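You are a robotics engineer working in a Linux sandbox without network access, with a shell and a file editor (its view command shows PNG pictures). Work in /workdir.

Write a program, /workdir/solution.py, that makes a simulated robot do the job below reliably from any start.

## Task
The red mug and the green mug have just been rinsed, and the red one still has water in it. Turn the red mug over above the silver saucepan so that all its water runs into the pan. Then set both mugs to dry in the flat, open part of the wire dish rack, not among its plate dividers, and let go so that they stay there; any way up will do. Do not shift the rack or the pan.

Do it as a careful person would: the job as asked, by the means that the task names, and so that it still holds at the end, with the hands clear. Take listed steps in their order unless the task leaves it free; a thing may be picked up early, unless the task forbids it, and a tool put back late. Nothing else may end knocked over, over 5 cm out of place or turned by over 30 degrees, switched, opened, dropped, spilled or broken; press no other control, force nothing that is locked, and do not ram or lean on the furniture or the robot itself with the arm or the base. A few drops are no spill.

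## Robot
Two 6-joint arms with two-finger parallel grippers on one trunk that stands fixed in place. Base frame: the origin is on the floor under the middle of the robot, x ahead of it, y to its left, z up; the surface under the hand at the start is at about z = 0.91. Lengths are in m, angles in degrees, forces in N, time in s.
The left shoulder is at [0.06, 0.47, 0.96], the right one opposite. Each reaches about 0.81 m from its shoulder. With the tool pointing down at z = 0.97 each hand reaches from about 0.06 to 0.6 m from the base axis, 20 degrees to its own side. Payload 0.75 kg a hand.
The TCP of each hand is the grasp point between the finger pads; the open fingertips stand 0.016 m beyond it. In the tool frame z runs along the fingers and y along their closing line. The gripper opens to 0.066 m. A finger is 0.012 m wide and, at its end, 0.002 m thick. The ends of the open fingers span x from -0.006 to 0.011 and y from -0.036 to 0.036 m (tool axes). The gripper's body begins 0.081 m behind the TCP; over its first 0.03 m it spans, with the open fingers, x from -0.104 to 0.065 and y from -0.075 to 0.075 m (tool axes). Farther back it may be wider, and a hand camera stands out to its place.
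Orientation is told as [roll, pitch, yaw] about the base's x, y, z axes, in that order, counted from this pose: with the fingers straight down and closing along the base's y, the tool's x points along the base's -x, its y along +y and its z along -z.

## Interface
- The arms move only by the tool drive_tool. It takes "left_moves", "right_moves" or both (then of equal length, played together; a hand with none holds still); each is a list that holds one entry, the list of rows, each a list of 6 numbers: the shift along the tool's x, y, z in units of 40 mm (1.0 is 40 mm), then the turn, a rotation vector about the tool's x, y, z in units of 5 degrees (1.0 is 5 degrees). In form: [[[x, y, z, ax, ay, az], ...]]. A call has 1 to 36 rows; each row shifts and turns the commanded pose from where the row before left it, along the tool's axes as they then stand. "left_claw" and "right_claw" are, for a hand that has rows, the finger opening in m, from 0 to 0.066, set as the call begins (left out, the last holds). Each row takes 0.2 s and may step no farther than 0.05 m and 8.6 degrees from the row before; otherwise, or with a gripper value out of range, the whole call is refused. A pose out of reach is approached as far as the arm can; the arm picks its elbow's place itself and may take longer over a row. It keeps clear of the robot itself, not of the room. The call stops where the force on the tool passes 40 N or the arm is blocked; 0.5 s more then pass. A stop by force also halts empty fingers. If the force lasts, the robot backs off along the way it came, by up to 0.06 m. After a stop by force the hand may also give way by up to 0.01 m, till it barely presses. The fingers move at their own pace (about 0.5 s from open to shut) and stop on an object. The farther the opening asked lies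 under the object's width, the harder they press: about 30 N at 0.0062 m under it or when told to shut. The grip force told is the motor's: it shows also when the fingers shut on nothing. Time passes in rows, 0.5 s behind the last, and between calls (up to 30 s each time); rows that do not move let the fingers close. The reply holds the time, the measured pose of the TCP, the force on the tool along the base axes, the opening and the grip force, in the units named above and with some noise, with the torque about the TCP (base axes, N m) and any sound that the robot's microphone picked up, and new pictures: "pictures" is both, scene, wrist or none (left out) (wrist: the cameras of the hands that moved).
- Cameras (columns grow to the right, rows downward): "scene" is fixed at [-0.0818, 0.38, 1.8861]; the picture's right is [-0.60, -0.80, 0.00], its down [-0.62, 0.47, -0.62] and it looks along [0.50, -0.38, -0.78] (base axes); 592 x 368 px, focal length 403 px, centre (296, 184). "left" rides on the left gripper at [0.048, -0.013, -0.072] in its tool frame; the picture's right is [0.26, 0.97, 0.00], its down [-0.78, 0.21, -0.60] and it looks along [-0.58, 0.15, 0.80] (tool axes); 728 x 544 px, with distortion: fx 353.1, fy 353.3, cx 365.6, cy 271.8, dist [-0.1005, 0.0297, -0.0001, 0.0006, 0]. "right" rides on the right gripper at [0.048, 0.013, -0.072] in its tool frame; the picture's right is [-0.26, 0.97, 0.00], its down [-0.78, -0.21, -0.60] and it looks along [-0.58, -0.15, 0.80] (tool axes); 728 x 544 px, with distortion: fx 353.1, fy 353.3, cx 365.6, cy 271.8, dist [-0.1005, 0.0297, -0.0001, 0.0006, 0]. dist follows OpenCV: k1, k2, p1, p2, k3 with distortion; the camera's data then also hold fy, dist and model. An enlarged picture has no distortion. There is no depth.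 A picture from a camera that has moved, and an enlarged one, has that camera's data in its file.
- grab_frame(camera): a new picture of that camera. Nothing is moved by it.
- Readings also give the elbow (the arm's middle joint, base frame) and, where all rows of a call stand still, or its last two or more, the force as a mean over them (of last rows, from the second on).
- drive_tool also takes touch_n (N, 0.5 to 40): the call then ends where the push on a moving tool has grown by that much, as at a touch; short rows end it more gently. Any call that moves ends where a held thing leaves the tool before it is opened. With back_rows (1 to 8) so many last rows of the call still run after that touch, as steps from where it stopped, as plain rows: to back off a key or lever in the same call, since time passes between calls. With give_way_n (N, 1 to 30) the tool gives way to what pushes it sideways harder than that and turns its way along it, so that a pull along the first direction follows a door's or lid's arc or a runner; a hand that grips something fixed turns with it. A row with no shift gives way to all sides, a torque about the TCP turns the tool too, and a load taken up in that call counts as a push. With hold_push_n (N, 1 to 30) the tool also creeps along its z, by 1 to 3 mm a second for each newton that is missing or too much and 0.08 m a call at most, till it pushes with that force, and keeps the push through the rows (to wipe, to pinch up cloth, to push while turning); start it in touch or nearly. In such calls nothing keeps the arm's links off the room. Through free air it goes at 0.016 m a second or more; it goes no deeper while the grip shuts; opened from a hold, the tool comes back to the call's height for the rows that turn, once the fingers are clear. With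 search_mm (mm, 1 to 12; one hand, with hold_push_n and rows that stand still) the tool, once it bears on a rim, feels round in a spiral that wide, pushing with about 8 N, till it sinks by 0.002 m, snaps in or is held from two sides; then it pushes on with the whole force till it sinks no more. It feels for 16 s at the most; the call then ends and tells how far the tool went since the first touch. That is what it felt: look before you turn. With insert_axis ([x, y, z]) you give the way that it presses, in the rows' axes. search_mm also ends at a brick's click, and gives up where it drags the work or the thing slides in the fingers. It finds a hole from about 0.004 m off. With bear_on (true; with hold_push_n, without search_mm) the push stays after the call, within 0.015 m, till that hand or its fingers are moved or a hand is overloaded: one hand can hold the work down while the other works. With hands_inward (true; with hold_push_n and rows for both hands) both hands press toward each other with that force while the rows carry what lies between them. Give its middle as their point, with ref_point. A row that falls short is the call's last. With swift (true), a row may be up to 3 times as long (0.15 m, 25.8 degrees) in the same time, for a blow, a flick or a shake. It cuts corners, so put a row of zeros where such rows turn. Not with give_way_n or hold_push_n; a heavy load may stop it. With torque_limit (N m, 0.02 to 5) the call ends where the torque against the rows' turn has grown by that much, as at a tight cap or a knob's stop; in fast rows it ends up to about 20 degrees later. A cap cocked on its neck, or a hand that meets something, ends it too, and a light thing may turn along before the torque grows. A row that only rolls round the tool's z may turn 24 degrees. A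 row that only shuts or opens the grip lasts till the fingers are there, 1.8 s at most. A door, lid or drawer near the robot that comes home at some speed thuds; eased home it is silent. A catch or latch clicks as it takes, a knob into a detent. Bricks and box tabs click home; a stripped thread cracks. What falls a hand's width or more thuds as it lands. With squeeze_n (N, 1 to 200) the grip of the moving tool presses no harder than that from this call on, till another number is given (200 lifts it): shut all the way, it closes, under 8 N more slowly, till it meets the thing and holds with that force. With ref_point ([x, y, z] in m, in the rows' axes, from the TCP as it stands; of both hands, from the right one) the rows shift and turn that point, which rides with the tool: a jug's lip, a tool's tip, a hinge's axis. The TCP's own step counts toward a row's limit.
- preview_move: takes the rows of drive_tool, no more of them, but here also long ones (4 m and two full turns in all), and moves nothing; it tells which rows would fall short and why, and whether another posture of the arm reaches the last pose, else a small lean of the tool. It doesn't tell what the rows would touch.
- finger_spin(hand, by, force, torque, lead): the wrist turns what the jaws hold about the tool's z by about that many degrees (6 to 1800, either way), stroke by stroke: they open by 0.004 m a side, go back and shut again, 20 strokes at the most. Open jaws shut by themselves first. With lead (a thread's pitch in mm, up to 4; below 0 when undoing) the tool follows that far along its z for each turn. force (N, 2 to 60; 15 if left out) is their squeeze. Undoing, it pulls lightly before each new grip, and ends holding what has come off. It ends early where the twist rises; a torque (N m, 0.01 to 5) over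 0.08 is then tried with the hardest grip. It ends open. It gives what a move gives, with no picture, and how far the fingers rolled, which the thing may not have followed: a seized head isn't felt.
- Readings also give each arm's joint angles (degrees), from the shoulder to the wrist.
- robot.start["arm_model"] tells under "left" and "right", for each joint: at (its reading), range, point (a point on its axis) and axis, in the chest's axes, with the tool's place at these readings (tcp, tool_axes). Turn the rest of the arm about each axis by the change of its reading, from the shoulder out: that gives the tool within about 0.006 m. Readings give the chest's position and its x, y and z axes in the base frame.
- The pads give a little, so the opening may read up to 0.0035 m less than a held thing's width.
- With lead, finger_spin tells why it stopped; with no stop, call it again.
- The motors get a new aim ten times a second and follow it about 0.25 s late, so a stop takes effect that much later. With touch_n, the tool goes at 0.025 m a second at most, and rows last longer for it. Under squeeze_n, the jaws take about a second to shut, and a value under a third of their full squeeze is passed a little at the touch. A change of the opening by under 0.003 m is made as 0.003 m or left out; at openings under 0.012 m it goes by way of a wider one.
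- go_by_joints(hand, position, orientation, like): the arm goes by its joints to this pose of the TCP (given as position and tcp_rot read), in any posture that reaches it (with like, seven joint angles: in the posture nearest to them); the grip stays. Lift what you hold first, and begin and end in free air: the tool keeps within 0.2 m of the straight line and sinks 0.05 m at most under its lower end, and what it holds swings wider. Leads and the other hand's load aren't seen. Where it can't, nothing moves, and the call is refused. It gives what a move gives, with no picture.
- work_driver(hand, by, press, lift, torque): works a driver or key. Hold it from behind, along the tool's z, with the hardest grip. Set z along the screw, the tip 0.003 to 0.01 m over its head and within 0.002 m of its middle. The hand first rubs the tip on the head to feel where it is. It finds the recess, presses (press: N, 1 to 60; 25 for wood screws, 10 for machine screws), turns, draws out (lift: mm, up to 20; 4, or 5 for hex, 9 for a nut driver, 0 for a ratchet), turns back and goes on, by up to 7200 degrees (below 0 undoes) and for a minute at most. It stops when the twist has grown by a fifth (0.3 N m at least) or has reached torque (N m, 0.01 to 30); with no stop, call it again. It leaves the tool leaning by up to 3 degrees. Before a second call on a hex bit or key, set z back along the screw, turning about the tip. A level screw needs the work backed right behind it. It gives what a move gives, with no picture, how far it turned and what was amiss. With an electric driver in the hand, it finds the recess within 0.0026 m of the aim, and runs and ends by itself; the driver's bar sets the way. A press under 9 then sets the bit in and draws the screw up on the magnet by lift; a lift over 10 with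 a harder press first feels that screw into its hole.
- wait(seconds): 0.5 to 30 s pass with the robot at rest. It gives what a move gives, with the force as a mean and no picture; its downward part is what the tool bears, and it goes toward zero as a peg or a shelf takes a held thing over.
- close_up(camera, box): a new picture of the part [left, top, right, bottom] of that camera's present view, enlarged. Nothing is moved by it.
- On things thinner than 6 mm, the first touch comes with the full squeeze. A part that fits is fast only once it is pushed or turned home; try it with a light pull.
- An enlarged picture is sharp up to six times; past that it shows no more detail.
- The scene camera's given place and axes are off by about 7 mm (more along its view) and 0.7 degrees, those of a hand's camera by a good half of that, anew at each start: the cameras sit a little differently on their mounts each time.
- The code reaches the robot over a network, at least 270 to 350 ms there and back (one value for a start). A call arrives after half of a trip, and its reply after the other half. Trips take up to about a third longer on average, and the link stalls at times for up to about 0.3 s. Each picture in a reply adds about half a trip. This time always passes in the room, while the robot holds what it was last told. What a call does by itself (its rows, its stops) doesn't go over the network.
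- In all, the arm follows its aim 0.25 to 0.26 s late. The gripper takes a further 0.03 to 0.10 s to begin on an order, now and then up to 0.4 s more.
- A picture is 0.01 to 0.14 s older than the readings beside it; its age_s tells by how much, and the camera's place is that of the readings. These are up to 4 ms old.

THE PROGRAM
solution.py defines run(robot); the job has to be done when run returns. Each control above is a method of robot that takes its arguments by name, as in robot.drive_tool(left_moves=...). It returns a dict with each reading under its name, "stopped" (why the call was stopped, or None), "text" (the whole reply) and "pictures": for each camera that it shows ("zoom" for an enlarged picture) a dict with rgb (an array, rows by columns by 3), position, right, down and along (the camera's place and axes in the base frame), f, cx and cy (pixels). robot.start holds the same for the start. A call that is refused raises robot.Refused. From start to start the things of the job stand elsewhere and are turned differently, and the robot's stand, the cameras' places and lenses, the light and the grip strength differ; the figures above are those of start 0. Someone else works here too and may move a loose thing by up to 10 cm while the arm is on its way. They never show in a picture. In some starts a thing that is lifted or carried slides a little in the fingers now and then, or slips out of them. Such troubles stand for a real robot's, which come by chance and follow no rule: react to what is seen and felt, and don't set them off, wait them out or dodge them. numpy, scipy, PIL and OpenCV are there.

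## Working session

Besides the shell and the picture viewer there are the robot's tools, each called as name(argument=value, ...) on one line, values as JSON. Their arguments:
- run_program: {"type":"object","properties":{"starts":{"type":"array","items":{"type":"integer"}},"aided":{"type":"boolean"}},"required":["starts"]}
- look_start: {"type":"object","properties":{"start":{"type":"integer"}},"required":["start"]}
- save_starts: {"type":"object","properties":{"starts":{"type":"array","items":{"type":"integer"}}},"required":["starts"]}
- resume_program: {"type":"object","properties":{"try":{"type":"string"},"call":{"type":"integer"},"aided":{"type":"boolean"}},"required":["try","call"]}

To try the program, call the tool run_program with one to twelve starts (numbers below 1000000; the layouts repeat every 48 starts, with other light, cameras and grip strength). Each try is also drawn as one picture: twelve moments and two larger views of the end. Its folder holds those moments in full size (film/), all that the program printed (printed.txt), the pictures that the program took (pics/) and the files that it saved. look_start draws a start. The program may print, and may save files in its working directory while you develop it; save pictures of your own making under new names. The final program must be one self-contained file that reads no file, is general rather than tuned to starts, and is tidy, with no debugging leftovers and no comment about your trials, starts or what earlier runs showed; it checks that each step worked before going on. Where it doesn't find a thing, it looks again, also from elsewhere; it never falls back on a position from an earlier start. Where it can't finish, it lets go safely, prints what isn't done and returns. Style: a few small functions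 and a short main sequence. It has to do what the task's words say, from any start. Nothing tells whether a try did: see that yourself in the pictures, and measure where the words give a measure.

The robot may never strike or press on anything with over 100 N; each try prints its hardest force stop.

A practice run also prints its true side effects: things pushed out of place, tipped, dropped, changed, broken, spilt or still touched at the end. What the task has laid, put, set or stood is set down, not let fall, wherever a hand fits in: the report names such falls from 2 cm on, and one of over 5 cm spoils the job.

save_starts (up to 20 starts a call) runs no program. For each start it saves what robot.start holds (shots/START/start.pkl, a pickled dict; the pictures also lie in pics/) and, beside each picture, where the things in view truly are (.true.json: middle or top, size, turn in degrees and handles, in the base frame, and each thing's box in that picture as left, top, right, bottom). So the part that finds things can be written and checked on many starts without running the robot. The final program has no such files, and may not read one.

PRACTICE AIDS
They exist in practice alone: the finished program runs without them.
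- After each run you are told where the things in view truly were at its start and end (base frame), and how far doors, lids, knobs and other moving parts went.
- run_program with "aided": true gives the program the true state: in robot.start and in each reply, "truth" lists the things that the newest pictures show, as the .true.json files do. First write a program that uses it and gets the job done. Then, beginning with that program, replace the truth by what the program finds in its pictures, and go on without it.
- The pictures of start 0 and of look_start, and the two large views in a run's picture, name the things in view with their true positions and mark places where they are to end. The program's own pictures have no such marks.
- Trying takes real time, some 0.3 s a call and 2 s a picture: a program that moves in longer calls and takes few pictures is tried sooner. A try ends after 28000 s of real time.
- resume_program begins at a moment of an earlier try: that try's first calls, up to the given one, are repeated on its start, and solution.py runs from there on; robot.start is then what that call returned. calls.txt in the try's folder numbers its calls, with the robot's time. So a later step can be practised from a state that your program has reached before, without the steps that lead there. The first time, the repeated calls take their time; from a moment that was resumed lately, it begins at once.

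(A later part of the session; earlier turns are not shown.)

run_program(starts=[1108,1110,1112,1114,1115,1117,1119,1121,1122,1124,1128,1150], aided=true)

```text
start 1108: the program ran to its end; ended at 475 s after 176 calls; force stops 0; side effects: none; picture: runs/025_start1108/film.png
truly, at the start (base frame, m): mug middle [0.373, 0.019, 0.957], turned 33.0 degrees; saucepan middle [0.695, -0.169, 0.977], turned 1.0 degrees; dish rack top [0.733, 0.274, 0.934], turned 87.0 degrees; mug middle [0.403, 0.313, 0.957], turned 101.0 degrees; mug middle [0.43, -0.718, 0.957], turned -90.0 degrees; mug middle [0.61, -0.46, 0.957], turned -120.0 degrees; tumbler middle [0.6, -0.325, 0.956], turned -90.0 degrees; teapot lid middle [0.65, -0.674, 1.039], turned -90.0 degrees; dish rack middle [0.65, 0.278, 0.973], turned 87.0 degrees; teapot middle [0.65, -0.67, 0.969], turned -90.0 degrees
truly, at the end (base frame, m): mug middle [0.739, 0.289, 0.981], turned 40.0 degrees; saucepan middle [0.695, -0.169, 0.977], turned 1.0 degrees; mug middle [0.709, 0.407, 0.981], turned -31.0 degrees; mug middle [0.43, -0.718, 0.957], turned -90.0 degrees
truly, parts that move: kettle switch turns from 0 (shut) to 14 (open) degrees: 0 at the start, 0 to 0 on the way, 0 at the end; soap dispenser pump slides from 0 (shut) to 13 (open) mm: -0 at the start, -0 to -0 on the way, -0 at the end

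start 1110: the program ran to its end; ended at 379 s after 152 calls; force stops 1, the hardest at 40 N; side effects: none; picture: runs/025_start1110/film.png
truly, at the start (base frame, m): mug middle [0.409, -0.1, 0.957], turned 17.0 degrees; saucepan middle [0.68, -0.286, 0.977], turned -14.0 degrees; dish rack top [0.622, 0.132, 0.934], turned -87.0 degrees; mug middle [0.436, 0.254, 0.957], turned 153.0 degrees; tumbler middle [0.65, -0.475, 0.956], turned -90.0 degrees; mug middle [0.66, -0.61, 0.957], turned -120.0 degrees
truly, at the end (base frame, m): mug middle [0.628, 0.126, 0.981], turned 13.0 degrees; saucepan middle [0.68, -0.286, 0.977], turned -14.0 degrees; dish rack top [0.622, 0.132, 0.934], turned -87.0 degrees; mug middle [0.623, 0.241, 0.981], turned -119.0 degrees

start 1112: the program ran to its end; ended at 395 s after 155 calls; force stops 0; side effects: none; picture: runs/025_start1112/film.png
truly, at the start (base frame, m): mug middle [0.367, 0.05, 0.957], turned -104.0 degrees; saucepan middle [0.742, -0.18, 0.977], turned -5.0 degrees; dish rack top [0.738, 0.2, 0.934], turned 95.0 degrees; mug middle [0.392, 0.27, 0.957], turned 121.0 degrees; tumbler middle [0.6, -0.425, 0.956], turned -90.0 degrees; mug middle [0.61, -0.56, 0.957], turned -120.0 degrees; mug middle [0.43, -0.818, 0.957], turned -90.0 degrees
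truly, at the end (base frame, m): mug middle [0.706, 0.182, 0.981], turned -98.0 degrees; saucepan middle [0.742, -0.18, 0.977], turned -5.0 degrees; mug middle [0.724, 0.324, 0.981], turned 62.0 degrees; mug middle [0.43, -0.818, 0.957], turned -90.0 degrees
truly, parts that move: crockery cupboard drawer slides from 0 (shut) to 487 (open) mm: 0 at the start, 0 to 0 on the way, 0 at the end; soap dispenser pump slides from 0 (shut) to 13 (open) mm: -0 at the start, -0 to -0 on the way, -0 at the end

start 1114: the program ran to its end; ended at 616 s after 234 calls; force stops 0; side effects: green mug was dropped, not set down; mug was let fall 9 cm into its place; picture: runs/025_start1114/film.png
truly, at the start (base frame, m): mug middle [0.531, 0.031, 0.957], turned 12.0 degrees; saucepan middle [0.762, -0.174, 0.977], turned -9.0 degrees; dish rack top [0.737, 0.2, 0.934], turned -90.0 degrees; mug middle [0.564, 0.176, 0.957], turned 4.0 degrees; mug middle [0.58, -0.768, 0.957], turned -90.0 degrees
truly, at the end (base frame, m): mug middle [0.748, 0.235, 0.981], turned 38.0 degrees; saucepan middle [0.762, -0.174, 0.977], turned -9.0 degrees; dish rack top [0.737, 0.2, 0.934], turned -90.0 degrees; mug middle [0.758, 0.335, 0.984], turned -19.0 degrees
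truly, parts that move: dishwasher program dial turns from 0 (shut) to 240 (open) degrees: 0 at the start, 0 to 0 on the way, 0 at the end; crockery cupboard drawer slides from 0 (shut) to 487 (open) mm: 0 at the start, 0 to 0 on the way, 0 at the end

start 1115: the program ran to its end; ended at 383 s after 148 calls; force stops 0; side effects: none; picture: runs/025_start1115/film.png
truly, at the start (base frame, m): mug middle [0.361, -0.095, 0.957], turned -118.0 degrees; saucepan middle [0.757, -0.237, 0.977], turned 6.0 degrees; dish rack top [0.562, 0.103, 0.934], turned -83.0 degrees; mug middle [0.367, 0.071, 0.957], turned -151.0 degrees; tumbler middle [0.6, -0.475, 0.956], turned -90.0 degrees; mug middle [0.61, -0.61, 0.957], turned -120.0 degrees
truly, at the end (base frame, m): mug middle [0.557, 0.045, 0.981], turned -96.0 degrees; saucepan middle [0.757, -0.237, 0.977], turned 6.0 degrees; dish rack top [0.562, 0.103, 0.934], turned -83.0 degrees; mug middle [0.57, 0.189, 0.981], turned -64.0 degrees; mug middle [0.43, -0.868, 0.957], turned -90.0 degrees

start 1117: the program ran to its end; ended at 787 s after 284 calls; force stops 0; side effects: spilled 57 ml or g; something was spilt; picture: runs/025_start1117/film.png
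truly, at the start (base frame, m): mug middle [0.338, 0.022, 0.957], turned 88.0 degrees; saucepan middle [0.69, -0.258, 0.977], turned 13.0 degrees; mug middle [0.385, 0.207, 0.957], turned -93.0 degrees; tumbler middle [0.6, -0.475, 0.956], turned -90.0 degrees; mug middle [0.61, -0.61, 0.957], turned -120.0 degrees
truly, at the end (base frame, m): mug middle [0.34, 0.089, 0.941], turned 153.0 degrees; saucepan middle [0.69, -0.258, 0.977], turned 13.0 degrees; dish rack top [0.714, 0.125, 0.934], turned 94.0 degrees; mug middle [0.715, 0.212, 0.981], turned -29.0 degrees; mug middle [0.43, -0.868, 0.957], turned -90.0 degrees
truly, parts that move: dishwasher power button slides from 0 (shut) to 2 (open) mm: -0 at the start, -0 to -0 on the way, -0 at the end; dishwasher program dial turns from 0 (shut) to 240 (open) degrees: 0 at the start, 0 to 0 on the way, 0 at the end; crockery cupboard drawer slides from 0 (shut) to 487 (open) mm: 0 at the start, 0 to 0 on the way, 0 at the end; dishwasher start button slides from 0 (shut) to 2 (open) mm: -0 at the start, -0 to -0 on the way, -0 at the end; soap dispenser pump slides from 0 (shut) to 13 (open) mm: -0 at the start, -0 to -0 on the way, -0 at the end

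start 1119: the program ran to its end; ended at 454 s after 176 calls; force stops 0; side effects: none; picture: runs/025_start1119/film.png
truly, at the start (base frame, m): mug middle [0.345, -0.137, 0.957], turned -91.0 degrees; saucepan middle [0.581, -0.306, 0.977], turned 7.0 degrees; dish rack top [0.684, 0.15, 0.934], turned 98.0 degrees; mug middle [0.281, 0.256, 0.957], turned 99.0 degrees; tumbler middle [0.55, -0.475, 0.956], turned -90.0 degrees; mug middle [0.56, -0.61, 0.957], turned -120.0 degrees; mug middle [0.38, -0.868, 0.957], turned -90.0 degrees
truly, at the end (base frame, m): mug middle [0.696, 0.176, 0.981], turned -101.0 degrees; saucepan middle [0.581, -0.306, 0.977], turned 7.0 degrees; dish rack top [0.684, 0.15, 0.934], turned 98.0 degrees; mug middle [0.634, 0.277, 0.981], turned -59.0 degrees; mug middle [0.38, -0.868, 0.957], turned -90.0 degrees
truly, parts that move: dishwasher program dial turns from 0 (shut) to 240 (open) degrees: 0 at the start, 0 to 0 on the way, 0 at the end; crockery cupboard drawer slides from 0 (shut) to 487 (open) mm: 0 at the start, 0 to 0 on the way, 0 at the end; spray bottle trigger turns from 0 (shut) to 20 (open) degrees: -0 at the start, -0 to -0 on the way, -0 at the end; soap dispenser pump slides from 0 (shut) to 13 (open) mm: -0 at the start, -0 to -0 on the way, -0 at the end

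start 1121: the program ran to its end; ended at 413 s after 155 calls; force stops 0; side effects: none; picture: runs/025_start1121/film.png
truly, at the start (base frame, m): mug middle [0.347, -0.138, 0.957], turned -136.0 degrees; saucepan middle [0.638, -0.221, 0.977], turned 2.0 degrees; dish rack top [0.587, 0.15, 0.934], turned -90.0 degrees; mug middle [0.42, 0.243, 0.957], turned 64.0 degrees; tumbler middle [0.6, -0.425, 0.956], turned -90.0 degrees; mug middle [0.61, -0.56, 0.957], turned -120.0 degrees; mug middle [0.43, -0.818, 0.957], turned -90.0 degrees
truly, at the end (base frame, m): mug middle [0.58, 0.144, 0.981], turned -110.0 degrees; saucepan middle [0.638, -0.221, 0.977], turned 2.0 degrees; mug middle [0.6, 0.284, 0.981], turned -44.0 degrees; mug middle [0.43, -0.818, 0.957], turned -90.0 degrees
truly, parts that move: spray bottle trigger turns from 0 (shut) to 20 (open) degrees: -0 at the start, -0 to -0 on the way, -0 at the end

start 1122: the program ran to its end; ended at 418 s after 161 calls; force stops 0; side effects: none; picture: runs/025_start1122/film.png
truly, at the start (base frame, m): mug middle [0.401, 0.042, 0.957], turned -46.0 degrees; saucepan middle [0.684, -0.167, 0.977], turned -7.0 degrees; dish rack top [0.739, 0.233, 0.934], turned 89.0 degrees; mug middle [0.336, 0.277, 0.957], turned -60.0 degrees; mug middle [0.43, -0.768, 0.957], turned -90.0 degrees; mug middle [0.61, -0.51, 0.957], turned -120.0 degrees; tumbler middle [0.6, -0.375, 0.956], turned -90.0 degrees; teapot lid middle [0.65, -0.724, 1.039], turned -90.0 degrees; crockery cupboard drawer middle [0.54, -0.545, 0.785], slid to 0.0 (shut 0.0, open 0.487)
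truly, at the end (base frame, m): mug middle [0.735, 0.221, 0.981], turned -29.0 degrees; saucepan middle [0.684, -0.167, 0.977], turned -7.0 degrees; mug middle [0.735, 0.36, 0.981], turned 39.0 degrees; mug middle [0.43, -0.768, 0.957], turned -90.0 degrees
truly, parts that move: crockery cupboard drawer slides from 0 (shut) to 487 (open) mm: 0 at the start, 0 to 0 on the way, 0 at the end; dishwasher program dial turns from 0 (shut) to 240 (open) degrees: 0 at the start, 0 to 0 on the way, 0 at the end; spray bottle trigger turns from 0 (shut) to 20 (open) degrees: -0 at the start, -0 to -0 on the way, -0 at the end; kettle switch turns from 0 (shut) to 14 (open) degrees: 0 at the start, 0 to 0 on the way, 0 at the end; kettle lid turns from 0 (shut) to 82 (open) degrees: -0 at the start, -0 to -0 on the way, -0 at the end; soap dispenser pump slides from 0 (shut) to 13 (open) mm: -0 at the start, -0 to -0 on the way, -0 at the end

start 1124: the program ran to its end; ended at 372 s after 146 calls; force stops 0; side effects: none; picture: runs/025_start1124/film.png
truly, at the start (base frame, m): mug middle [0.336, 0.005, 0.957], turned 4.0 degrees; saucepan middle [0.477, -0.212, 0.977], turned -176.0 degrees; dish rack top [0.679, 0.185, 0.934], turned 82.0 degrees; mug middle [0.292, 0.273, 0.957], turned -60.0 degrees; mug middle [0.56, -0.51, 0.957], turned -120.0 degrees; tumbler middle [0.55, -0.375, 0.956], turned -90.0 degrees; mug middle [0.38, -0.768, 0.957], turned -90.0 degrees; teapot lid middle [0.6, -0.724, 1.039], turned -90.0 degrees; crockery cupboard drawer middle [0.49, -0.545, 0.785], slid to 0.0 (shut 0.0, open 0.487); teapot middle [0.6, -0.72, 0.969], turned -90.0 degrees; dish rack middle [0.597, 0.196, 0.973], turned 82.0 degrees
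truly, at the end (base frame, m): mug middle [0.676, 0.187, 0.981], turned 45.0 degrees; saucepan middle [0.477, -0.212, 0.977], turned -177.0 degrees; mug middle [0.691, 0.312, 0.981], turned 49.0 degrees; mug middle [0.38, -0.768, 0.957], turned -90.0 degrees
truly, parts that move: crockery cupboard drawer slides from 0 (shut) to 487 (open) mm: 0 at the start, 0 to 0 on the way, 0 at the end; dishwasher program dial turns from 0 (shut) to 240 (open) degrees: 0 at the start, 0 to 0 on the way, 0 at the end; soap dispenser pump slides from 0 (shut) to 13 (open) mm: -0 at the start, -0 to -0 on the way, -0 at the end

start 1128: the program ran to its end; ended at 358 s after 142 calls; force stops 0; side effects: none; picture: runs/025_start1128/film.png
truly, at the start (base frame, m): mug middle [0.369, -0.007, 0.957], turned 81.0 degrees; saucepan middle [0.622, -0.227, 0.977], turned 15.0 degrees; dish rack top [0.537, 0.15, 0.934], turned -90.0 degrees; mug middle [0.353, 0.186, 0.957], turned -154.0 degrees; tumbler middle [0.55, -0.425, 0.956], turned -90.0 degrees; mug middle [0.56, -0.56, 0.957], turned -120.0 degrees; mug middle [0.38, -0.818, 0.957], turned -90.0 degrees; teapot lid middle [0.6, -0.774, 1.039], turned -90.0 degrees; measuring jug middle [0.71, -0.51, 0.982], turned -110.0 degrees
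truly, at the end (base frame, m): mug middle [0.567, 0.141, 0.981], turned 47.0 degrees; saucepan middle [0.622, -0.227, 0.977], turned 15.0 degrees; dish rack top [0.537, 0.15, 0.934], turned -90.0 degrees; mug middle [0.547, 0.256, 0.981], turned -93.0 degrees; mug middle [0.38, -0.818, 0.957], turned -90.0 degrees
truly, parts that move: spray bottle trigger turns from 0 (shut) to 20 (open) degrees: -0 at the start, -0 to -0 on the way, -0 at the end; kettle switch turns from 0 (shut) to 14 (open) degrees: 0 at the start, 0 to 0 on the way, 0 at the end; kettle lid turns from 0 (shut) to 82 (open) degrees: -0 at the start, -0 to -0 on the way, -0 at the end

start 1150: the program ran to its end; ended at 1027 s after 233 calls; force stops 0; side effects: spilled 49 ml or g; red mug was dropped, not set down; something was spilt; mug was let fall 8 cm into its place; picture: runs/025_start1150/film.png
truly, at the start (base frame, m): mug middle [0.421, -0.084, 0.957], turned -158.0 degrees; saucepan middle [0.632, -0.255, 0.977], turned 177.0 degrees; dish rack top [0.637, 0.1, 0.934], turned -90.0 degrees; mug middle [0.375, 0.266, 0.957], turned 91.0 degrees; tumbler middle [0.65, -0.475, 0.956], turned -90.0 degrees; mug middle [0.66, -0.61, 0.957], turned -120.0 degrees
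truly, at the end (base frame, m): mug middle [0.469, -0.16, 0.941], turned -165.0 degrees; saucepan middle [0.632, -0.255, 0.977], turned 177.0 degrees; dish rack top [0.637, 0.1, 0.934], turned -90.0 degrees; mug middle [0.655, 0.25, 0.981], turned 22.0 degrees
```

```bash
cd /workdir; for s in 1114 1117; do echo "#### $s"; grep -v "^\[.*\] locate \(dish rack\|saucepan\)" runs/025_start$s/out.txt | cut -c1-230 | head -90; done
```

```text
#### 1114
[8 11] locate red mug 0.07 (0.500 0.040 0.910 h10 t0) T(0.512 0.027 0.909 h12 t0) tilt0 m=(84, 172)
[10 11] locate green mug 0.07 (0.532 0.189 0.910 h1 t0) T(0.545 0.175 0.909 h4 t0) tilt0 m=(89, 174)
[13 33] align left [-12.  13.  -4.] m=(733, 889) rack=0.56
[18 59] align right [-12.  16.  -9.] m=(689, 837) rack=0.53
[21 76] locate red mug 0.11 (0.500 0.040 0.910 h10 t0) T(0.512 0.027 0.909 h12 t0) tilt0 m=(86, 172)
[24 88] locate red mug 0.12 (0.492 0.057 0.910 h18 t0) T(0.512 0.027 0.909 h12 t0) tilt0 m=(69, 172)
[24 88] plan [1.1 2.3 1.5 3.7 2.5 0.6 2.6 4.6 7.9] [-12.58  -0.33  35.     0.01  14.06 113.53   8.33 147.08  60.     0.15] 1.60
[24 88] == pick_up right
[27 98]   confirm [-5.9  4.6  2.7] (0.492 0.048 0.913 h18 t2) m=(61, 136)
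[29 101]   confirm [ 3.5 -2.2 -1.5] (0.495 0.046 0.911 h18 t3) m=(64, 142)
[31 103]   confirm [ 2.7 -2.3 -1.4] (0.497 0.045 0.910 h18 t4) m=(55, 140)
[38 117]   grasp slid 20.5 tip(lean 35 t 7.0 r -36.0 z 76.1) tip(lean 27 t -0.5 r -38.3 z 71.7) w 0.0048 (0.494 0.049 1.102 h10 t25) T(0.497 0.013 1.098 h11 t0) tilt19 m=(59, 149)
[38 117] plan [0.3 2.2 1.6 4.1] [109.51  25.55 139.58  60.     0.15] 1.35
[42 123] locate green mug 0.11 (0.532 0.189 0.910 h1 t0) T(0.545 0.175 0.909 h4 t0) tilt0 m=(93, 174)
[43 123]   grasp slid 6.2 tip(lean 27 t -0.5 r -38.3 z 71.7) tip(lean 28 t 3.3 r -35.6 z 68.8) w 0.0048 (0.565 -0.249 1.068 h-23 t1) T(0.575 -0.265 1.069 h-31 t0) tilt5 m=(67, 155)
[43 123] == pour right
[50 151]   grasp slid 9.7 tip(lean 28 t 3.3 r -35.6 z 68.8) tip(lean 24 t 4.0 r -33.3 z 74.9) w 0.0043 (0.701 -0.155 1.303 h68 t144) T[0.676, -0.117, 1.286] yaw77.0 tilt149 mine [ 0.68  -0.131  1.262] axis 168 m=(70, 147)
[53 161] plan [ 0.4  0.2 -2.8  2.9] [ 0.13 -0.01 -4.74  0.   12.   23.53] 2.04
[53 161] plan [5.1 3.3 1.3 2.7] [  0.5   -0.04 -13.55   0.     0.06  17.71] 0.41
[59 169] locate green mug 0.11 (0.532 0.189 0.910 h1 t0) T(0.545 0.175 0.909 h4 t0) tilt0 m=(92, 174)
[60 169]   grasp slid 7.2 tip(lean 24 t 4.0 r -33.3 z 74.9) tip(lean 24 t 1.4 r -36.4 z 69.2) w 0.0043 (0.500 -0.042 1.080 h5 t17) T(0.503 -0.068 1.082 h1 t0) tilt15 m=(62, 149)
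[60 169] == put_down right
[68 188]   lowered [ 4.3 -3.8  1.2] [ 7.6 -6.7  3.6] [15.7, 9.8, 14.9] (0.506 -0.047 0.911 h11 t1)
[73 204] locate red mug 0.11 (0.506 -0.053 0.910 h-40 t0) T(0.517 -0.066 0.909 h6 t0) tilt0 m=(80, 173)
[74 204] locate green mug 0.11 (0.532 0.189 0.910 h1 t0) T(0.545 0.175 0.909 h4 t0) tilt0 m=(94, 174)
[77 217] locate green mug 0.12 (0.529 0.183 0.910 h-1 t0) T(0.545 0.175 0.909 h4 t0) tilt0 m=(113, 174)
[77 217] plan [1.4 0.9 1.  2.7 1.2 2.5 2.7 4.4 3.6] [-6.24  0.28 34.46  0.   14.38 -0.11 -0.   13.5   0.    7.37 22.7 ] 1.10
[77 217] == pick_up left
[80 227]   confirm [-2.  -0.8 -1.2] (0.533 0.187 0.909 h-0 t2) m=(90, 156)
[83 231]   confirm None None m=(1, 145)
[83 231] Setback: the green mug has been moved
[86 243] locate green mug 0.11 (0.494 0.278 0.910 h4 t0) T(0.508 0.264 0.909 h4 t0) tilt0 m=(95, 175)
[88 251] locate green mug 0.12 (0.494 0.271 0.910 h-1 t0) T(0.508 0.264 0.909 h4 t0) tilt0 m=(109, 173)
[88 251] plan [1.2 0.8 1.  2.7 1.9 1.8 2.7 4.6 8.4] [50.71 -0.97 34.58  0.    7.45 -0.14 -0.    5.5   0.    7.78 23.04] 0.97
[88 251] == pick_up left
[90 262]   confirm [ 5.4 -8.7  0.5] (0.501 0.269 0.910 h3 t1) m=(85, 177)
[93 266]   confirm [ 0.2  1.  -1.5] (0.501 0.270 0.909 h-1 t1) m=(64, 151)
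[95 268]   confirm [-0.6  0.2  0.2] (0.501 0.272 0.909 h-1 t2) m=(58, 153)
[100 279]   grasp slid 8.5 tip(lean 35 t 6.9 r -36.0 z 76.0) tip(lean 36 t 5.0 r -31.1 z 73.0) w 0.0034 (0.504 0.265 1.065 h-7 t8) T(0.508 0.253 1.039 h4 t0) tilt16 m=(24, 148)
[100 279] plan [1.3 0.5 1.  2.7] [-0.14 -0.    8.81  0.    7.18 21.26] 0.67
[101 285] STOP stopped in row 13 (left hand): the held thing left the tool; the commanded pose is now the measured one []
[101 285] Setback: the mug is not in the fingers
[104 296] locate green mug 0.11 None T[0.758, 0.335, 0.984] yaw-19.0 tilt58 mine [0.513 0.277 0.958] axis -1 m=(0, 178)
[106 296] locate green mug 0.07 (0.709 0.318 0.964 h-7 t51) T[0.758, 0.335, 0.984] yaw-19.0 tilt58 mine [0.745 0.347 0.986] axis 58 m=(94, 178)
[107 296] locate red mug 0.11 (0.506 -0.053 0.910 h-40 t0) T(0.517 -0.066 0.909 h6 t0) tilt0 m=(80, 173)
[110 313] locate red mug 0.12 (0.496 -0.054 0.910 h2 t0) T(0.517 -0.066 0.909 h6 t0) tilt0 m=(94, 171)
[110 313] plan [ 1.3  0.7  0.7  2.7  1.3 -0.8  2.5  4.6  3.4] [16.89  0.99 35.    0.   13.28 -0.01 -0.   12.1   0.01 12.   22.39] 1.55
[110 313] plan [ 0.4  0.  -2.3  2.8  2.3  1.9  2.7  2.8  3.4] [-18.1   -0.92  35.     0.    12.19   0.11  -0.01 -10.25   0.    12.    28.77] 2.48
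[110 313] plan [ 2.9  5.   1.6  2.7  1.4 -0.8  2.4  4.6  3.4] [17.1   0.46 35.    0.   17.12  0.54  0.06 21.54  0.01  2.28 15.2 ] 0.57
[110 313] plan [6.1 4.1 1.4 2.7 1.9 1.5 2.7 2.5 3.4] [-11.91  -0.34  34.82   0.     9.61   0.51   0.01 -18.8    0.     0.09  16.54] 0.56
[112 341] == pick_up right
[117 355]   confirm [-6.3  4.7  1.9] (0.498 -0.046 0.912 h12 t2) m=(62, 143)
[120 359]   confirm [ 3.6 -3.1 -1.1] (0.501 -0.047 0.911 h2 t3) m=(64, 141)
[122 361]   confirm [ 2.8 -2.9 -1.4] (0.503 -0.049 0.910 h2 t4) m=(50, 140)
[126 371]   grasp slid 11.9 tip(lean 35 t 7.0 r -36.0 z 76.1) tip(lean 29 t 4.2 r -34.9 z 71.5) w 0.005 (0.512 -0.046 1.066 h-1 t15) T(0.515 -0.072 1.061 h3 t0) tilt9 m=(57, 147)
[126 371] plan [ 0.4  0.1 -2.6  2.9] [  0.11  -0.01 -12.65   0.    12.    24.03] 2.10
[126 371] plan [6.  4.1 1.4 2.7] [  0.5   -0.01 -20.52   0.     0.    16.93] 0.32
[132 378] locate green mug 0.11 (0.710 0.317 0.965 h-8 t53) T[0.758, 0.335, 0.984] yaw-19.0 tilt58 mine [0.746 0.348 0.985] axis 60 m=(108, 177)
[133 378]   grasp slid 2.6 tip(lean 29 t 4.2 r -34.9 z 71.5) tip(lean 31 t 4.8 r -35.3 z 71.5) w 0.005 (0.500 -0.010 1.072 h-6 t15) T(0.505 -0.034 1.073 h-4 t0) tilt11 m=(57, 145)
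[133 378] == put_down right
[141 398]   lowered [ 3.  -1.6 -0.3] [ 6.5 -3.9  7.3] [12.5, 10.0, 16.0] (0.507 -0.011 0.910 h-6 t1)
[146 415] locate red mug 0.11 (0.501 -0.016 0.910 h-1 t0) T(0.514 -0.029 0.909 h-4 t0) tilt0 m=(89, 175)
[148 415] locate red mug 0.11 (0.502 -0.016 0.910 h-3 t0) T(0.514 -0.029 0.909 h-4 t0) tilt0 m=(85, 173)
[148 415] Setback: a mug is not yet in the flat part of the rack
[149 415] locate red mug 0.11 (0.502 -0.015 0.910 h-4 t0) T(0.514 -0.029 0.909 h-4 t0) tilt0 m=(99, 174)
[152 434] locate red mug 0.12 (0.496 -0.018 0.910 h-9 t0) T(0.514 -0.029 0.909 h-4 t0) tilt0 m=(99, 179)
[152 434] plan [1.  0.7 0.8 2.8 2.2 0.5 2.6 4.6 6.2] [16.95  0.09 35.    0.   15.24 -0.02 -0.01  9.71  0.01 11.28 23.21] 1.55
[152 434] == pick_up left
[154 443]   confirm [-3.2 -2.1 -0.6] (0.501 -0.018 0.909 h-8 t2) m=(91, 156)
[157 447]   confirm [ 0.1 -0.2 -1.4] (0.503 -0.018 0.908 h-9 t2) m=(82, 144)
[159 449]   confirm [ 0.1 -0.2 -0.6] (0.503 -0.018 0.908 h-9 t3) m=(62, 143)
[166 462]   grasp slid 10.5 tip(lean 35 t 7.0 r 36.0 z 76.1) tip(lean 36 t 7.6 r 39.9 z 74.1) w 0.006 (0.491 -0.019 1.090 h-11 t18) T(0.496 -0.017 1.099 h-7 t0) tilt21 m=(38, 136)
[166 462] plan [1.1 0.4 0.9 2.7] [-0.02 -0.   10.25  0.   11.77 24.98] 1.18
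[171 470] locate green mug 0.11 (0.710 0.317 0.965 h-7 t54) T[0.758, 0.335, 0.984] yaw-19.0 tilt58 mine [0.745 0.348 0.985] axis 61 m=(75, 178)
[172 470]   grasp slid 17.5 tip(lean 36 t 7.6 r 39.9 z 74.1) tip(lean 26 t 6.1 r 38.8 z 67.8) w 0.0048 (0.730 0.230 1.094 h15 t35) T(0.717 0.228 1.092 h22 t0) tilt31 m=(47, 134)
[172 470] plan [ 0.4  0.3 -0.6  2.4] [-0.01 -0.01 15.86  0.   12.   26.05] 1.21
[172 470] plan [4.9 6.2 1.4 2.7] [ 0.52  0.08 18.39  0.    0.   17.09] 0.22
[177 484] locate green mug 0.11 (0.710 0.317 0.965 h-6 t53) T[0.758, 0.335, 0.984] yaw-19.0 tilt58 mine [0.746 0.348 0.985] axis 60 m=(109, 177)
[178 484]   grasp slid 4.9 tip(lean 26 t 6.1 r 38.8 z 67.8) tip(lean 24 t 6.7 r 39.8 z 70.2) w 0.0043 (0.520 0.074 1.071 h-3 t19) T(0.522 0.074 1.075 h7 t0) tilt17 m=(49, 135)
[178 484] == put_down left
[185 502]   lowered [0.2 0.6 0. ] [0.4 0.9 7. ] [14.1, -13.8, 13.1] (0.517 0.077 0.910 h-3 t1)
[190 518] locate red mug 0.11 (0.518 0.081 0.910 h4 t0) T(0.530 0.067 0.909 h7 t0) tilt0 m=(93, 173)
[191 518] locate green mug 0.11 (0.710 0.317 0.965 h-8 t53) T[0.758, 0.335, 0.984] yaw-19.0 tilt58 mine [0.746 0.348 0.985] axis 60 m=(108, 177)
[193 518] locate red mug 0.11 (0.518 0.080 0.910 h6 t0) T(0.530 0.067 0.909 h7 t0) tilt0 m=(90, 173)
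[193 518] Setback: a mug is not yet in the flat part of the rack
[194 518] locate red mug 0.11 (0.518 0.080 0.910 h6 t0) T(0.530 0.067 0.909 h7 t0) tilt0 m=(91, 173)
[197 538] locate red mug 0.12 (0.513 0.077 0.910 h2 t0) T(0.530 0.067 0.909 h7 t0) tilt0 m=(101, 173)
[197 538] plan [1.2 0.7 0.7 2.8 1.6 1.5 2.7 4.6 5.4] [11.89  0.26 35.    0.02  7.45 -0.02 -0.   13.15  0.04 11.54 17.88] 1.59
[197 538] == pick_up left
[201 549]   confirm [-3.5 -0.7 -0.8] (0.518 0.078 0.909 h1 t2) m=(80, 147)
#### 1117
[8 11] locate red mug 0.07 (0.305 -0.010 0.910 h90 t0) T(0.337 0.003 0.909 h88 t0) tilt0 m=(69, 174)
[10 11] locate green mug 0.07 None T(0.386 0.226 0.909 h-93 t0) tilt0 m=(26, 184)
[11 11] locate green mug 0.07 (0.360 0.207 0.910 h-93 t0) T(0.386 0.226 0.909 h-93 t0) tilt0 m=(58, 177)
[14 36] align left [-23. -21.  -8.] m=(733, 842) rack=0.7
[19 62] align right [-31. -19.  -7.] m=(731, 946) rack=0.56
[22 77] locate red mug 0.11 (0.305 -0.010 0.910 h90 t0) T(0.337 0.003 0.909 h88 t0) tilt0 m=(70, 174)
[25 88] locate red mug 0.12 (0.303 -0.006 0.910 h88 t0) T(0.337 0.003 0.909 h88 t0) tilt0 m=(98, 178)
[25 88] plan [1.6 2.6 1.6 2.1 4.6 1.8 2.7 3.3 8. ] [ 14.92  -0.19  33.49   0.     7.58  79.46  23.51 122.49  49.     0.03] 1.03
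[25 88] == pick_up right
[28 98]   confirm [ 0.5 -2.1  2.5] (0.305 -0.008 0.913 h88 t3) m=(102, 176)
[31 102]   confirm [ 0.5 -1.6 -1.2] (0.307 -0.010 0.911 h88 t2) m=(81, 144)
[34 105]   confirm [-0.7 -0.5 -1.8] (0.306 -0.010 0.910 h88 t3) m=(73, 144)
[37 114] STOP stopped in row 18 (right hand): the held thing left the tool; the commanded pose is now the measured one []
[37 114] Setback: the mug is not in the fingers
[40 126] locate red mug 0.11 (0.351 0.013 0.949 h98 t90) T[0.422, 0.055, 0.941] yaw96.0 tilt89 mine [0.398 0.02  0.93 ] axis 8 m=(94, 169)
[40 126] Not done: the red mug has fallen over, and what it held is spilt
[41 126] locate green mug 0.11 (0.361 0.207 0.910 h-93 t0) T(0.386 0.226 0.909 h-93 t0) tilt0 m=(60, 177)
[43 136] locate green mug 0.12 (0.363 0.206 0.910 h-91 t0) T(0.386 0.226 0.909 h-93 t0) tilt0 m=(124, 173)
[43 136] plan [2.2 1.4 1.1 2.8 7.2 2.9 2.6 1.8 4.4] [-1.32  0.13 31.52  0.    0.48  0.09 -0.   29.55  0.04 11.78 21.21] 1.41
[43 136] == pick_up left
[46 146]   confirm [-1.3 -1.2  0.5] (0.360 0.204 0.911 h-89 t1) m=(104, 159)
[49 150]   confirm None None m=(2, 131)
[49 150] Setback: the green mug has been moved
[51 158] locate green mug 0.11 None T(0.400 0.294 0.909 h-92 t0) tilt0 m=(34, 168)
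[53 158] locate green mug 0.07 None T(0.400 0.294 0.909 h-92 t0) tilt0 m=(23, 185)
[54 158] locate green mug 0.07 None T(0.400 0.294 0.909 h-92 t0) tilt0 m=(32, 174)
[55 158] locate green mug 0.07 None T(0.400 0.294 0.909 h-92 t0) tilt0 m=(24, 184)
[56 158] locate green mug 0.07 None T(0.400 0.294 0.909 h-92 t0) tilt0 m=(44, 179)
[58 172] locate green mug 0.2 (0.374 0.274 0.910 h-92 t0) T(0.400 0.294 0.909 h-92 t0) tilt0 m=(165, 198)
[60 176] locate green mug 0.12 (0.376 0.275 0.910 h-90 t0) T(0.400 0.294 0.909 h-92 t0) tilt0 m=(137, 175)
[60 176] plan [1.7 1.6 1.2 2.7 6.2 3.1 2.6 1.7 2.1] [-24.75   0.67  33.5    0.     0.     0.09   0.    25.8    0.     9.39  24.44] 1.22
[60 176] == pick_up left
[63 186]   confirm [-0.6  3.1 -1.7] (0.374 0.277 0.908 h-89 t0) m=(104, 156)
[66 190]   confirm [-0.2 -0.9 -0.5] (0.374 0.277 0.908 h-90 t0) m=(84, 145)
[68 192]   confirm [-0.1 -1.1 -0.8] (0.374 0.274 0.907 h-90 t1) m=(71, 143)
[72 202]   grasp slid 9.2 tip(lean 33 t 6.7 r 36.0 z 75.7) tip(lean 28 t 9.8 r 36.2 z 75.8) w 0.0055 (0.381 0.274 1.050 h-95 t6) T(0.402 0.296 1.053 h-97 t0) tilt6 m=(75, 149)
[72 202] plan [1.5 1.4 1.  2.7] [ 0.09  0.   36.57  0.   10.73 24.49] 1.16
[77 212] locate red mug 0.11 (0.349 0.014 0.949 h-83 t90) T[0.422, 0.055, 0.941] yaw96.0 tilt89 mine [0.397 0.013 0.931] axis 7 m=(77, 171)
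[78 212]   grasp slid 10.3 tip(lean 28 t 9.8 r 36.2 z 75.8) tip(lean 30 t 9.8 r 37.0 z 81.6) w 0.0044 (0.677 0.192 1.071 h-29 t22) T(0.687 0.223 1.075 h-39 t0) tilt19 m=(62, 137)
[78 212] == put_down left
[87 231]   lowered [ 2.8  3.9 -6. ] [1.7 3.7 4.7] [18.1, -5.2, 13.2] (0.682 0.195 0.937 h-30 t13)
[92 247] locate green mug 0.11 (0.675 0.196 0.934 h-30 t0) T(0.698 0.221 0.933 h-29 t0) tilt0 m=(110, 176)
[93 247] locate red mug 0.11 (0.351 0.012 0.949 h97 t90) T[0.422, 0.055, 0.941] yaw96.0 tilt89 mine [0.396 0.035 0.94 ] axis 7 m=(103, 169)
[96 261] locate red mug 0.12 (0.355 0.013 0.949 h98 t90) T[0.422, 0.055, 0.941] yaw96.0 tilt89 mine [0.4   0.036 0.939] axis 8 m=(116, 185)
[96 261] plan [ 0.9  0.5  0.6  2.8  6.7 -1.9  2.8 -3.8  1.2] [ 45.84  -0.93  42.     0.03   2.12  -0.03   0.01 -13.42   0.03  11.28  18.86] 1.45
[96 261] plan [ 0.4  0.1 -1.   2.9  4.6 -2.9  2.9 -4.3  1.2] [54.78  0.97 42.    0.08  3.99 -0.14  0.02 -5.91  0.03 11.65 21.53] 1.90
[96 261] plan [ 8.5  7.7  1.7  2.7  7.  -1.9  2.8 -3.7  1.2] [-130.75    0.74  -42.      0.01   19.13    0.32    0.05 -130.24    0.01    0.24    0.09] 0.19
[96 261] plan [ 8.4  6.   2.2  2.8  2.7 -3.4  2.9 -3.7  1.2] [-153.78   -0.71  -42.      0.01    5.59    0.32    0.04 -156.32    0.04    4.63    2.44] 0.32
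[96 261] plan [0.9 2.5 2.5 1.2 7.3 2.  2.7 2.  8.7] [  0.32   0.05  66.13   0.63  24.63 -54.59   0.84 -42.  ] 0.75
[96 261] == drag left
[100 292]   confirm [-1.8 -5.  -1.1] (0.350 0.015 0.961 h98 t98) m=(81, 189)
[103 297]   confirm [ 0.5  0.4 -3.3] (0.350 0.016 0.957 h97 t98) m=(65, 118)
[105 298]   confirm [ 0.5 -1.  -3.6] (0.351 0.015 0.954 h97 t98) m=(62, 117)
[112 308]   lowered [ 0.  -0.7 -5.4] [-3.1 -1.6  7.7] [10.3, -16.9, 16.8] 
[114 315] Setback: the fallen red mug had to be turned first
[117 326] locate green mug 0.11 (0.675 0.196 0.934 h-30 t0) T(0.698 0.221 0.933 h-29 t0) tilt0 m=(111, 175)
[118 326] locate red mug 0.11 None T[0.34, 0.089, 0.941] yaw153.0 tilt89 mine [0.396 0.034 0.939] axis 7 m=(32, 157)
[120 326] locate red mug 0.07 None T[0.34, 0.089, 0.941] yaw153.0 tilt89 mine [0.335 0.041 0.958] axis 122 m=(32, 185)
[121 326] locate red mug 0.07 None T[0.34, 0.089, 0.941] yaw153.0 tilt89 mine [ 0.192 -0.088  0.958] axis 115 m=(11, 172)
[122 326] locate red mug 0.07 None T[0.34, 0.089, 0.941] yaw153.0 tilt89 mine [ 0.188 -0.232  0.958] axis 112 m=(11, 174)
[123 326] locate red mug 0.07 None T[0.34, 0.089, 0.941] yaw153.0 tilt89 mine [ 0.163 -0.337  0.958] axis 110 m=(18, 176)
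[125 342] locate red mug 0.2 None T[0.34, 0.089, 0.941] yaw153.0 tilt89 mine [0.399 0.15  0.958] axis 0 m=(35, 176)
[127 348] locate red mug 0.2 None T(0.698 0.221 0.933 h-29 t0) tilt0 m=(0, 255)
[129 352] locate red mug 0.2 None T(0.698 0.221 0.933 h-29 t0) tilt0 m=(11, 175)
[132 367] locate red mug 0.2 None T[0.34, 0.089, 0.941] yaw153.0 tilt89 mine [ 0.399 -0.15   0.958] axis 0 m=(22, 281)
[134 372] locate red mug 0.2 None T(0.698 0.221 0.933 h-29 t0) tilt0 m=(0, 150)
[136 376] locate red mug 0.2 None T(0.619 -0.594 0.909 h-120 t0) tilt0 m=(2, 205)
[136 376] Setback: the red mug is not to be seen
[138 384] locate green mug 0.11 (0.675 0.197 0.934 h-30 t0) T(0.698 0.221 0.933 h-29 t0) tilt0 m=(112, 175)
[139 384] locate red mug 0.11 None T[0.34, 0.089, 0.941] yaw153.0 tilt89 mine [0.396 0.034 0.939] axis 7 m=(32, 140)
[141 384] locate red mug 0.07 None T[0.34, 0.089, 0.941] yaw153.0 tilt89 mine [0.325 0.061 0.958] axis 122 m=(31, 177)
[142 384] locate red mug 0.07 None T[0.34, 0.089, 0.941] yaw153.0 tilt89 mine [ 0.162 -0.058  0.958] axis 114 m=(16, 177)
[143 384] locate red mug 0.07 None T[0.34, 0.089, 0.941] yaw153.0 tilt89 mine [ 0.188 -0.242  0.958] axis 112 m=(17, 176)
[144 384] locate red mug 0.07 None T[0.34, 0.089, 0.941] yaw153.0 tilt89 mine [0.18  0.296 0.958] axis 122 m=(13, 181)
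[146 400] locate red mug 0.2 None T[0.34, 0.089, 0.941] yaw153.0 tilt89 mine [0.399 0.15  0.958] axis 0 m=(32, 176)
[148 405] locate red mug 0.2 None T(0.698 0.221 0.933 h-29 t0) tilt0 m=(0, 209)
[150 410] locate red mug 0.2 None T(0.698 0.221 0.933 h-29 t0) tilt0 m=(10, 173)
[153 425] locate red mug 0.2 None T[0.34, 0.089, 0.941] yaw153.0 tilt89 mine [ 0.399 -0.15   0.958] axis 0 m=(20, 217)
[155 429] locate red mug 0.2 None T(0.698 0.221 0.933 h-29 t0) tilt0 m=(0, 259)
[157 434] locate red mug 0.2 None T(0.619 -0.594 0.909 h-120 t0) tilt0 m=(3, 206)
[157 434] Setback: the red mug is not to be seen
[159 441] locate green mug 0.11 (0.675 0.197 0.934 h-30 t0) T(0.698 0.221 0.933 h-29 t0) tilt0 m=(112, 175)
[160 441] locate red mug 0.11 None T[0.34, 0.089, 0.941] yaw153.0 tilt89 mine [0.396 0.034 0.939] axis 7 m=(33, 157)
[162 441] locate red mug 0.07 None T[0.34, 0.089, 0.941] yaw153.0 tilt89 mine [0.335 0.041 0.958] axis 122 m=(32, 177)
[163 441] locate red mug 0.07 None T[0.34, 0.089, 0.941] yaw153.0 tilt89 mine [ 0.192 -0.088  0.958] axis 115 m=(13, 173)
[164 441] locate red mug 0.07 None T[0.34, 0.089, 0.941] yaw153.0 tilt89 mine [ 0.188 -0.232  0.958] axis 112 m=(16, 163)
[165 441] locate red mug 0.07 None T[0.34, 0.089, 0.941] yaw153.0 tilt89 mine [ 0.163 -0.337  0.958] axis 110 m=(20, 176)
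[167 458] locate red mug 0.2 None T[0.34, 0.089, 0.941] yaw153.0 tilt89 mine [0.399 0.15  0.958] axis 0 m=(24, 243)
[169 463] locate red mug 0.2 None T(0.698 0.221 0.933 h-29 t0) tilt0 m=(0, 211)
[171 468] locate red mug 0.2 None T(0.698 0.221 0.933 h-29 t0) tilt0 m=(9, 172)
```

```bash
cd /workdir && for s in 1150; do echo "#### $s"; grep -v "^\[.*\] locate \(dish rack\|saucepan\)" runs/025_start$s/out.txt | cut -c1-230 | head -50; done; grep -H "Setback\|STOP\|SOUND\|Not done" runs/025_start11{08,10,12,15,19,21,22,24,28}/out.txt | cut -c1-250
```

```text
#### 1150
[8 11] locate red mug 0.07 (0.430 -0.089 0.910 h-156 t0) T(0.439 -0.077 0.909 h-158 t0) tilt0 m=(96, 177)
[10 11] locate green mug 0.07 (0.366 0.229 0.910 h-89 t0) T(0.375 0.247 0.909 h91 t0) tilt0 m=(122, 177)
[13 35] align left [-21. -24.   3.] m=(813, 931) rack=0.64
[18 61] align right [ -4. -17. -12.] m=(665, 881) rack=0.5
[21 76] locate red mug 0.11 (0.430 -0.089 0.910 h-154 t0) T(0.439 -0.077 0.909 h-158 t0) tilt0 m=(100, 176)
[24 87] locate red mug 0.12 (0.425 -0.077 0.910 h-152 t0) T(0.439 -0.077 0.909 h-158 t0) tilt0 m=(99, 179)
[24 87] plan [0.9 2.3 1.6 1.6 3.4 2.3 2.7 1.8 8.9] [  0.21  -0.32  35.     0.     8.11 112.9   11.55 143.29  38.53   0.14] 1.42
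[24 87] == pick_up right
[27 97]   confirm [-5.  -5.5  0.8] (0.429 -0.092 0.911 h-153 t3) m=(71, 152)
[31 102]   confirm [-1.5 -1.8 -2.8] (0.429 -0.094 0.908 h-152 t4) m=(61, 138)
[33 104]   confirm [-1.8 -1.4 -2.4] (0.428 -0.096 0.906 h-152 t4) m=(67, 146)
[38 115]   grasp slid 17.8 tip(lean 35 t 7.0 r -36.0 z 76.1) tip(lean 22 t 14.2 r -36.2 z 67.2) w 0.0058 (0.433 -0.089 1.054 h-136 t23) T(0.434 -0.082 1.044 h-145 t0) tilt13 m=(63, 143)
[38 115] plan [-0.7  1.7  1.8  1.6] [116.25  38.58 150.    60.     0.15] 1.46
[38 115] plan [5.5 3.8 1.7 2.7] [  0.45  -0.05 -30.13   0.     0.    18.3 ] 0.09
[44 124] locate green mug 0.11 None T(0.375 0.247 0.909 h91 t0) tilt0 m=(28, 175)
[45 124]   grasp slid 5.7 tip(lean 22 t 14.2 r -36.2 z 67.2) tip(lean 25 t 14.2 r -36.7 z 70.0) w 0.0054 (0.445 -0.049 1.074 h-168 t15) T(0.459 -0.049 1.071 h-176 t0) tilt11 m=(54, 121)
[45 124] == put_down right
[51 140]   lowered [0.5 0.9 0.1] [0.3 2.3 4.8] [12.7, 14.6, 16.8] (0.451 -0.049 0.910 h-165 t1)
[56 156] locate red mug 0.11 (0.456 -0.051 0.910 h-173 t0) T(0.466 -0.038 0.909 h-175 t0) tilt0 m=(97, 174)
[56 156] Setback: pouring needs another grasp
[57 156] locate red mug 0.11 (0.456 -0.051 0.910 h-173 t0) T(0.466 -0.038 0.909 h-175 t0) tilt0 m=(96, 174)
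[60 170] locate red mug 0.12 (0.452 -0.038 0.910 h-168 t0) T(0.466 -0.038 0.909 h-175 t0) tilt0 m=(96, 180)
[60 170] plan [1.1 2.4 1.6 1.6 3.1 1.7 2.7 3.4 5.7] [-19.84  -0.81  35.     0.     8.37 111.51   8.53 141.    56.54   0.15] 1.53
[60 170] == pick_up right
[63 180]   confirm [-10.5   2.2  -0.6] (0.448 -0.046 0.910 h-168 t3) m=(68, 139)
[67 185]   confirm [-2.6 -1.7 -1.6] (0.447 -0.048 0.908 h-168 t3) m=(58, 136)
[69 187]   confirm [-1.3 -0.8 -1.6] (0.448 -0.049 0.906 h-168 t4) m=(67, 145)
[73 197] STOP stopped in row 19 (right hand): the held thing left the tool; the commanded pose is now the measured one []
[73 197] Setback: the mug is not in the fingers
[76 209] locate red mug 0.11 None T[0.469, -0.16, 0.941] yaw-165.0 tilt89 mine [ 0.437 -0.055  0.958] axis -168 m=(42, 187)
[78 209] locate red mug 0.07 (0.462 -0.120 0.949 h-164 t90) T[0.469, -0.16, 0.941] yaw-165.0 tilt89 mine [ 0.458 -0.17   0.941] axis -74 m=(80, 173)
[78 209] Not done: the red mug has fallen over, and what it held is spilt
[79 209] locate green mug 0.11 (0.366 0.229 0.910 h-89 t0) T(0.375 0.247 0.909 h91 t0) tilt0 m=(124, 176)
[81 221] locate green mug 0.12 (0.359 0.243 0.910 h89 t0) T(0.375 0.247 0.909 h91 t0) tilt0 m=(111, 175)
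[81 221] plan [ 1.4  1.6  1.1  2.7  6.1  2.4  2.6  4.4 16.3] [85.89 -0.43 22.88  0.   14.32 -0.14 -0.01 13.97  0.    5.09 21.96] 0.96
[81 221] == pick_up left
[83 233]   confirm [-10.5   3.3  10.6] (0.359 0.241 0.921 h-105 t6) m=(146, 206)
[85 236]   confirm [ 0.4 -2.2 -0.2] (0.359 0.240 0.921 h89 t6) m=(96, 161)
[88 239]   confirm [ 0.  -2.7 -0.5] (0.358 0.239 0.921 h89 t7) m=(85, 160)
[92 248]   grasp slid 6.4 tip(lean 23 t 4.6 r -36.0 z 72.9) tip(lean 18 t 6.2 r -40.6 z 71.7) w 0.0051 (0.356 0.244 1.066 h94 t16) T(0.364 0.256 1.056 h90 t0) tilt14 m=(81, 172)
[92 248] plan [1.3 1.5 1.  2.7] [-0.14 -0.   10.37  0.    8.51 23.44] 0.99
[98 258] locate red mug 0.11 (0.462 -0.120 0.949 h-164 t90) T[0.469, -0.16, 0.941] yaw-165.0 tilt89 mine [ 0.459 -0.17   0.941] axis -74 m=(86, 173)
[99 258]   grasp slid 4.3 tip(lean 18 t 6.2 r -40.6 z 71.7) tip(lean 17 t 4.9 r -41.5 z 74.2) w 0.0048 (0.624 0.228 1.076 h32 t24) T(0.624 0.249 1.077 h27 t0) tilt26 m=(76, 167)
[99 258] == put_down left
[109 279]   lowered [ 0.3 -4.5 -4.4] [ -0.8 -10.5   6.6] [24.5, -16.1, 19.6] (0.623 0.221 0.935 h30 t10)
[114 295] locate green mug 0.11 (0.624 0.225 0.934 h24 t0) T(0.637 0.243 0.933 h22 t0) tilt0 m=(97, 174)
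[115 295] locate red mug 0.11 (0.463 -0.120 0.949 h-165 t90) T[0.469, -0.16, 0.941] yaw-165.0 tilt89 mine [ 0.459 -0.17   0.941] axis -75 m=(85, 174)
[118 310] locate red mug 0.12 (0.454 -0.098 0.949 h-167 t90) T[0.469, -0.16, 0.941] yaw-165.0 tilt89 mine [ 0.449 -0.148  0.939] axis -77 m=(153, 211)
[118 310] plan [ 0.9  0.6  0.8  2.8  3.7 -6.   2.9 -2.7  1.8] [-139.94   -0.61  -42.      0.04    2.62   -0.02    0.01 -135.74    0.02    2.96   12.1 ] 1.73
[118 310] plan [ 0.3  0.1  0.4  2.7  3.9  2.9  2.7 -2.3  1.3] [-53.36   0.92  35.26   0.01  20.     0.14  -0.01 -14.78   0.05  12.    24.55] 2.28
runs/025_start1108/out.txt:[91 268] STOP stopped in row 21 (left hand): the held thing left the tool; the commanded pose is now the measured one []
runs/025_start1108/out.txt:[91 268] Setback: the mug is not in the fingers
runs/025_start1110/out.txt:[136 342] STOP stopped in row 1 (left hand): the force on the tool passed its limit at 40 N (the readings are from after the stop); the commanded pose is now the measured one []
runs/025_start1119/out.txt:[123 334] Setback: the red mug has been moved
runs/025_start1121/out.txt:[79 228] Setback: the green mug has been moved
runs/025_start1122/out.txt:[83 234] Setback: the green mug has been moved
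```

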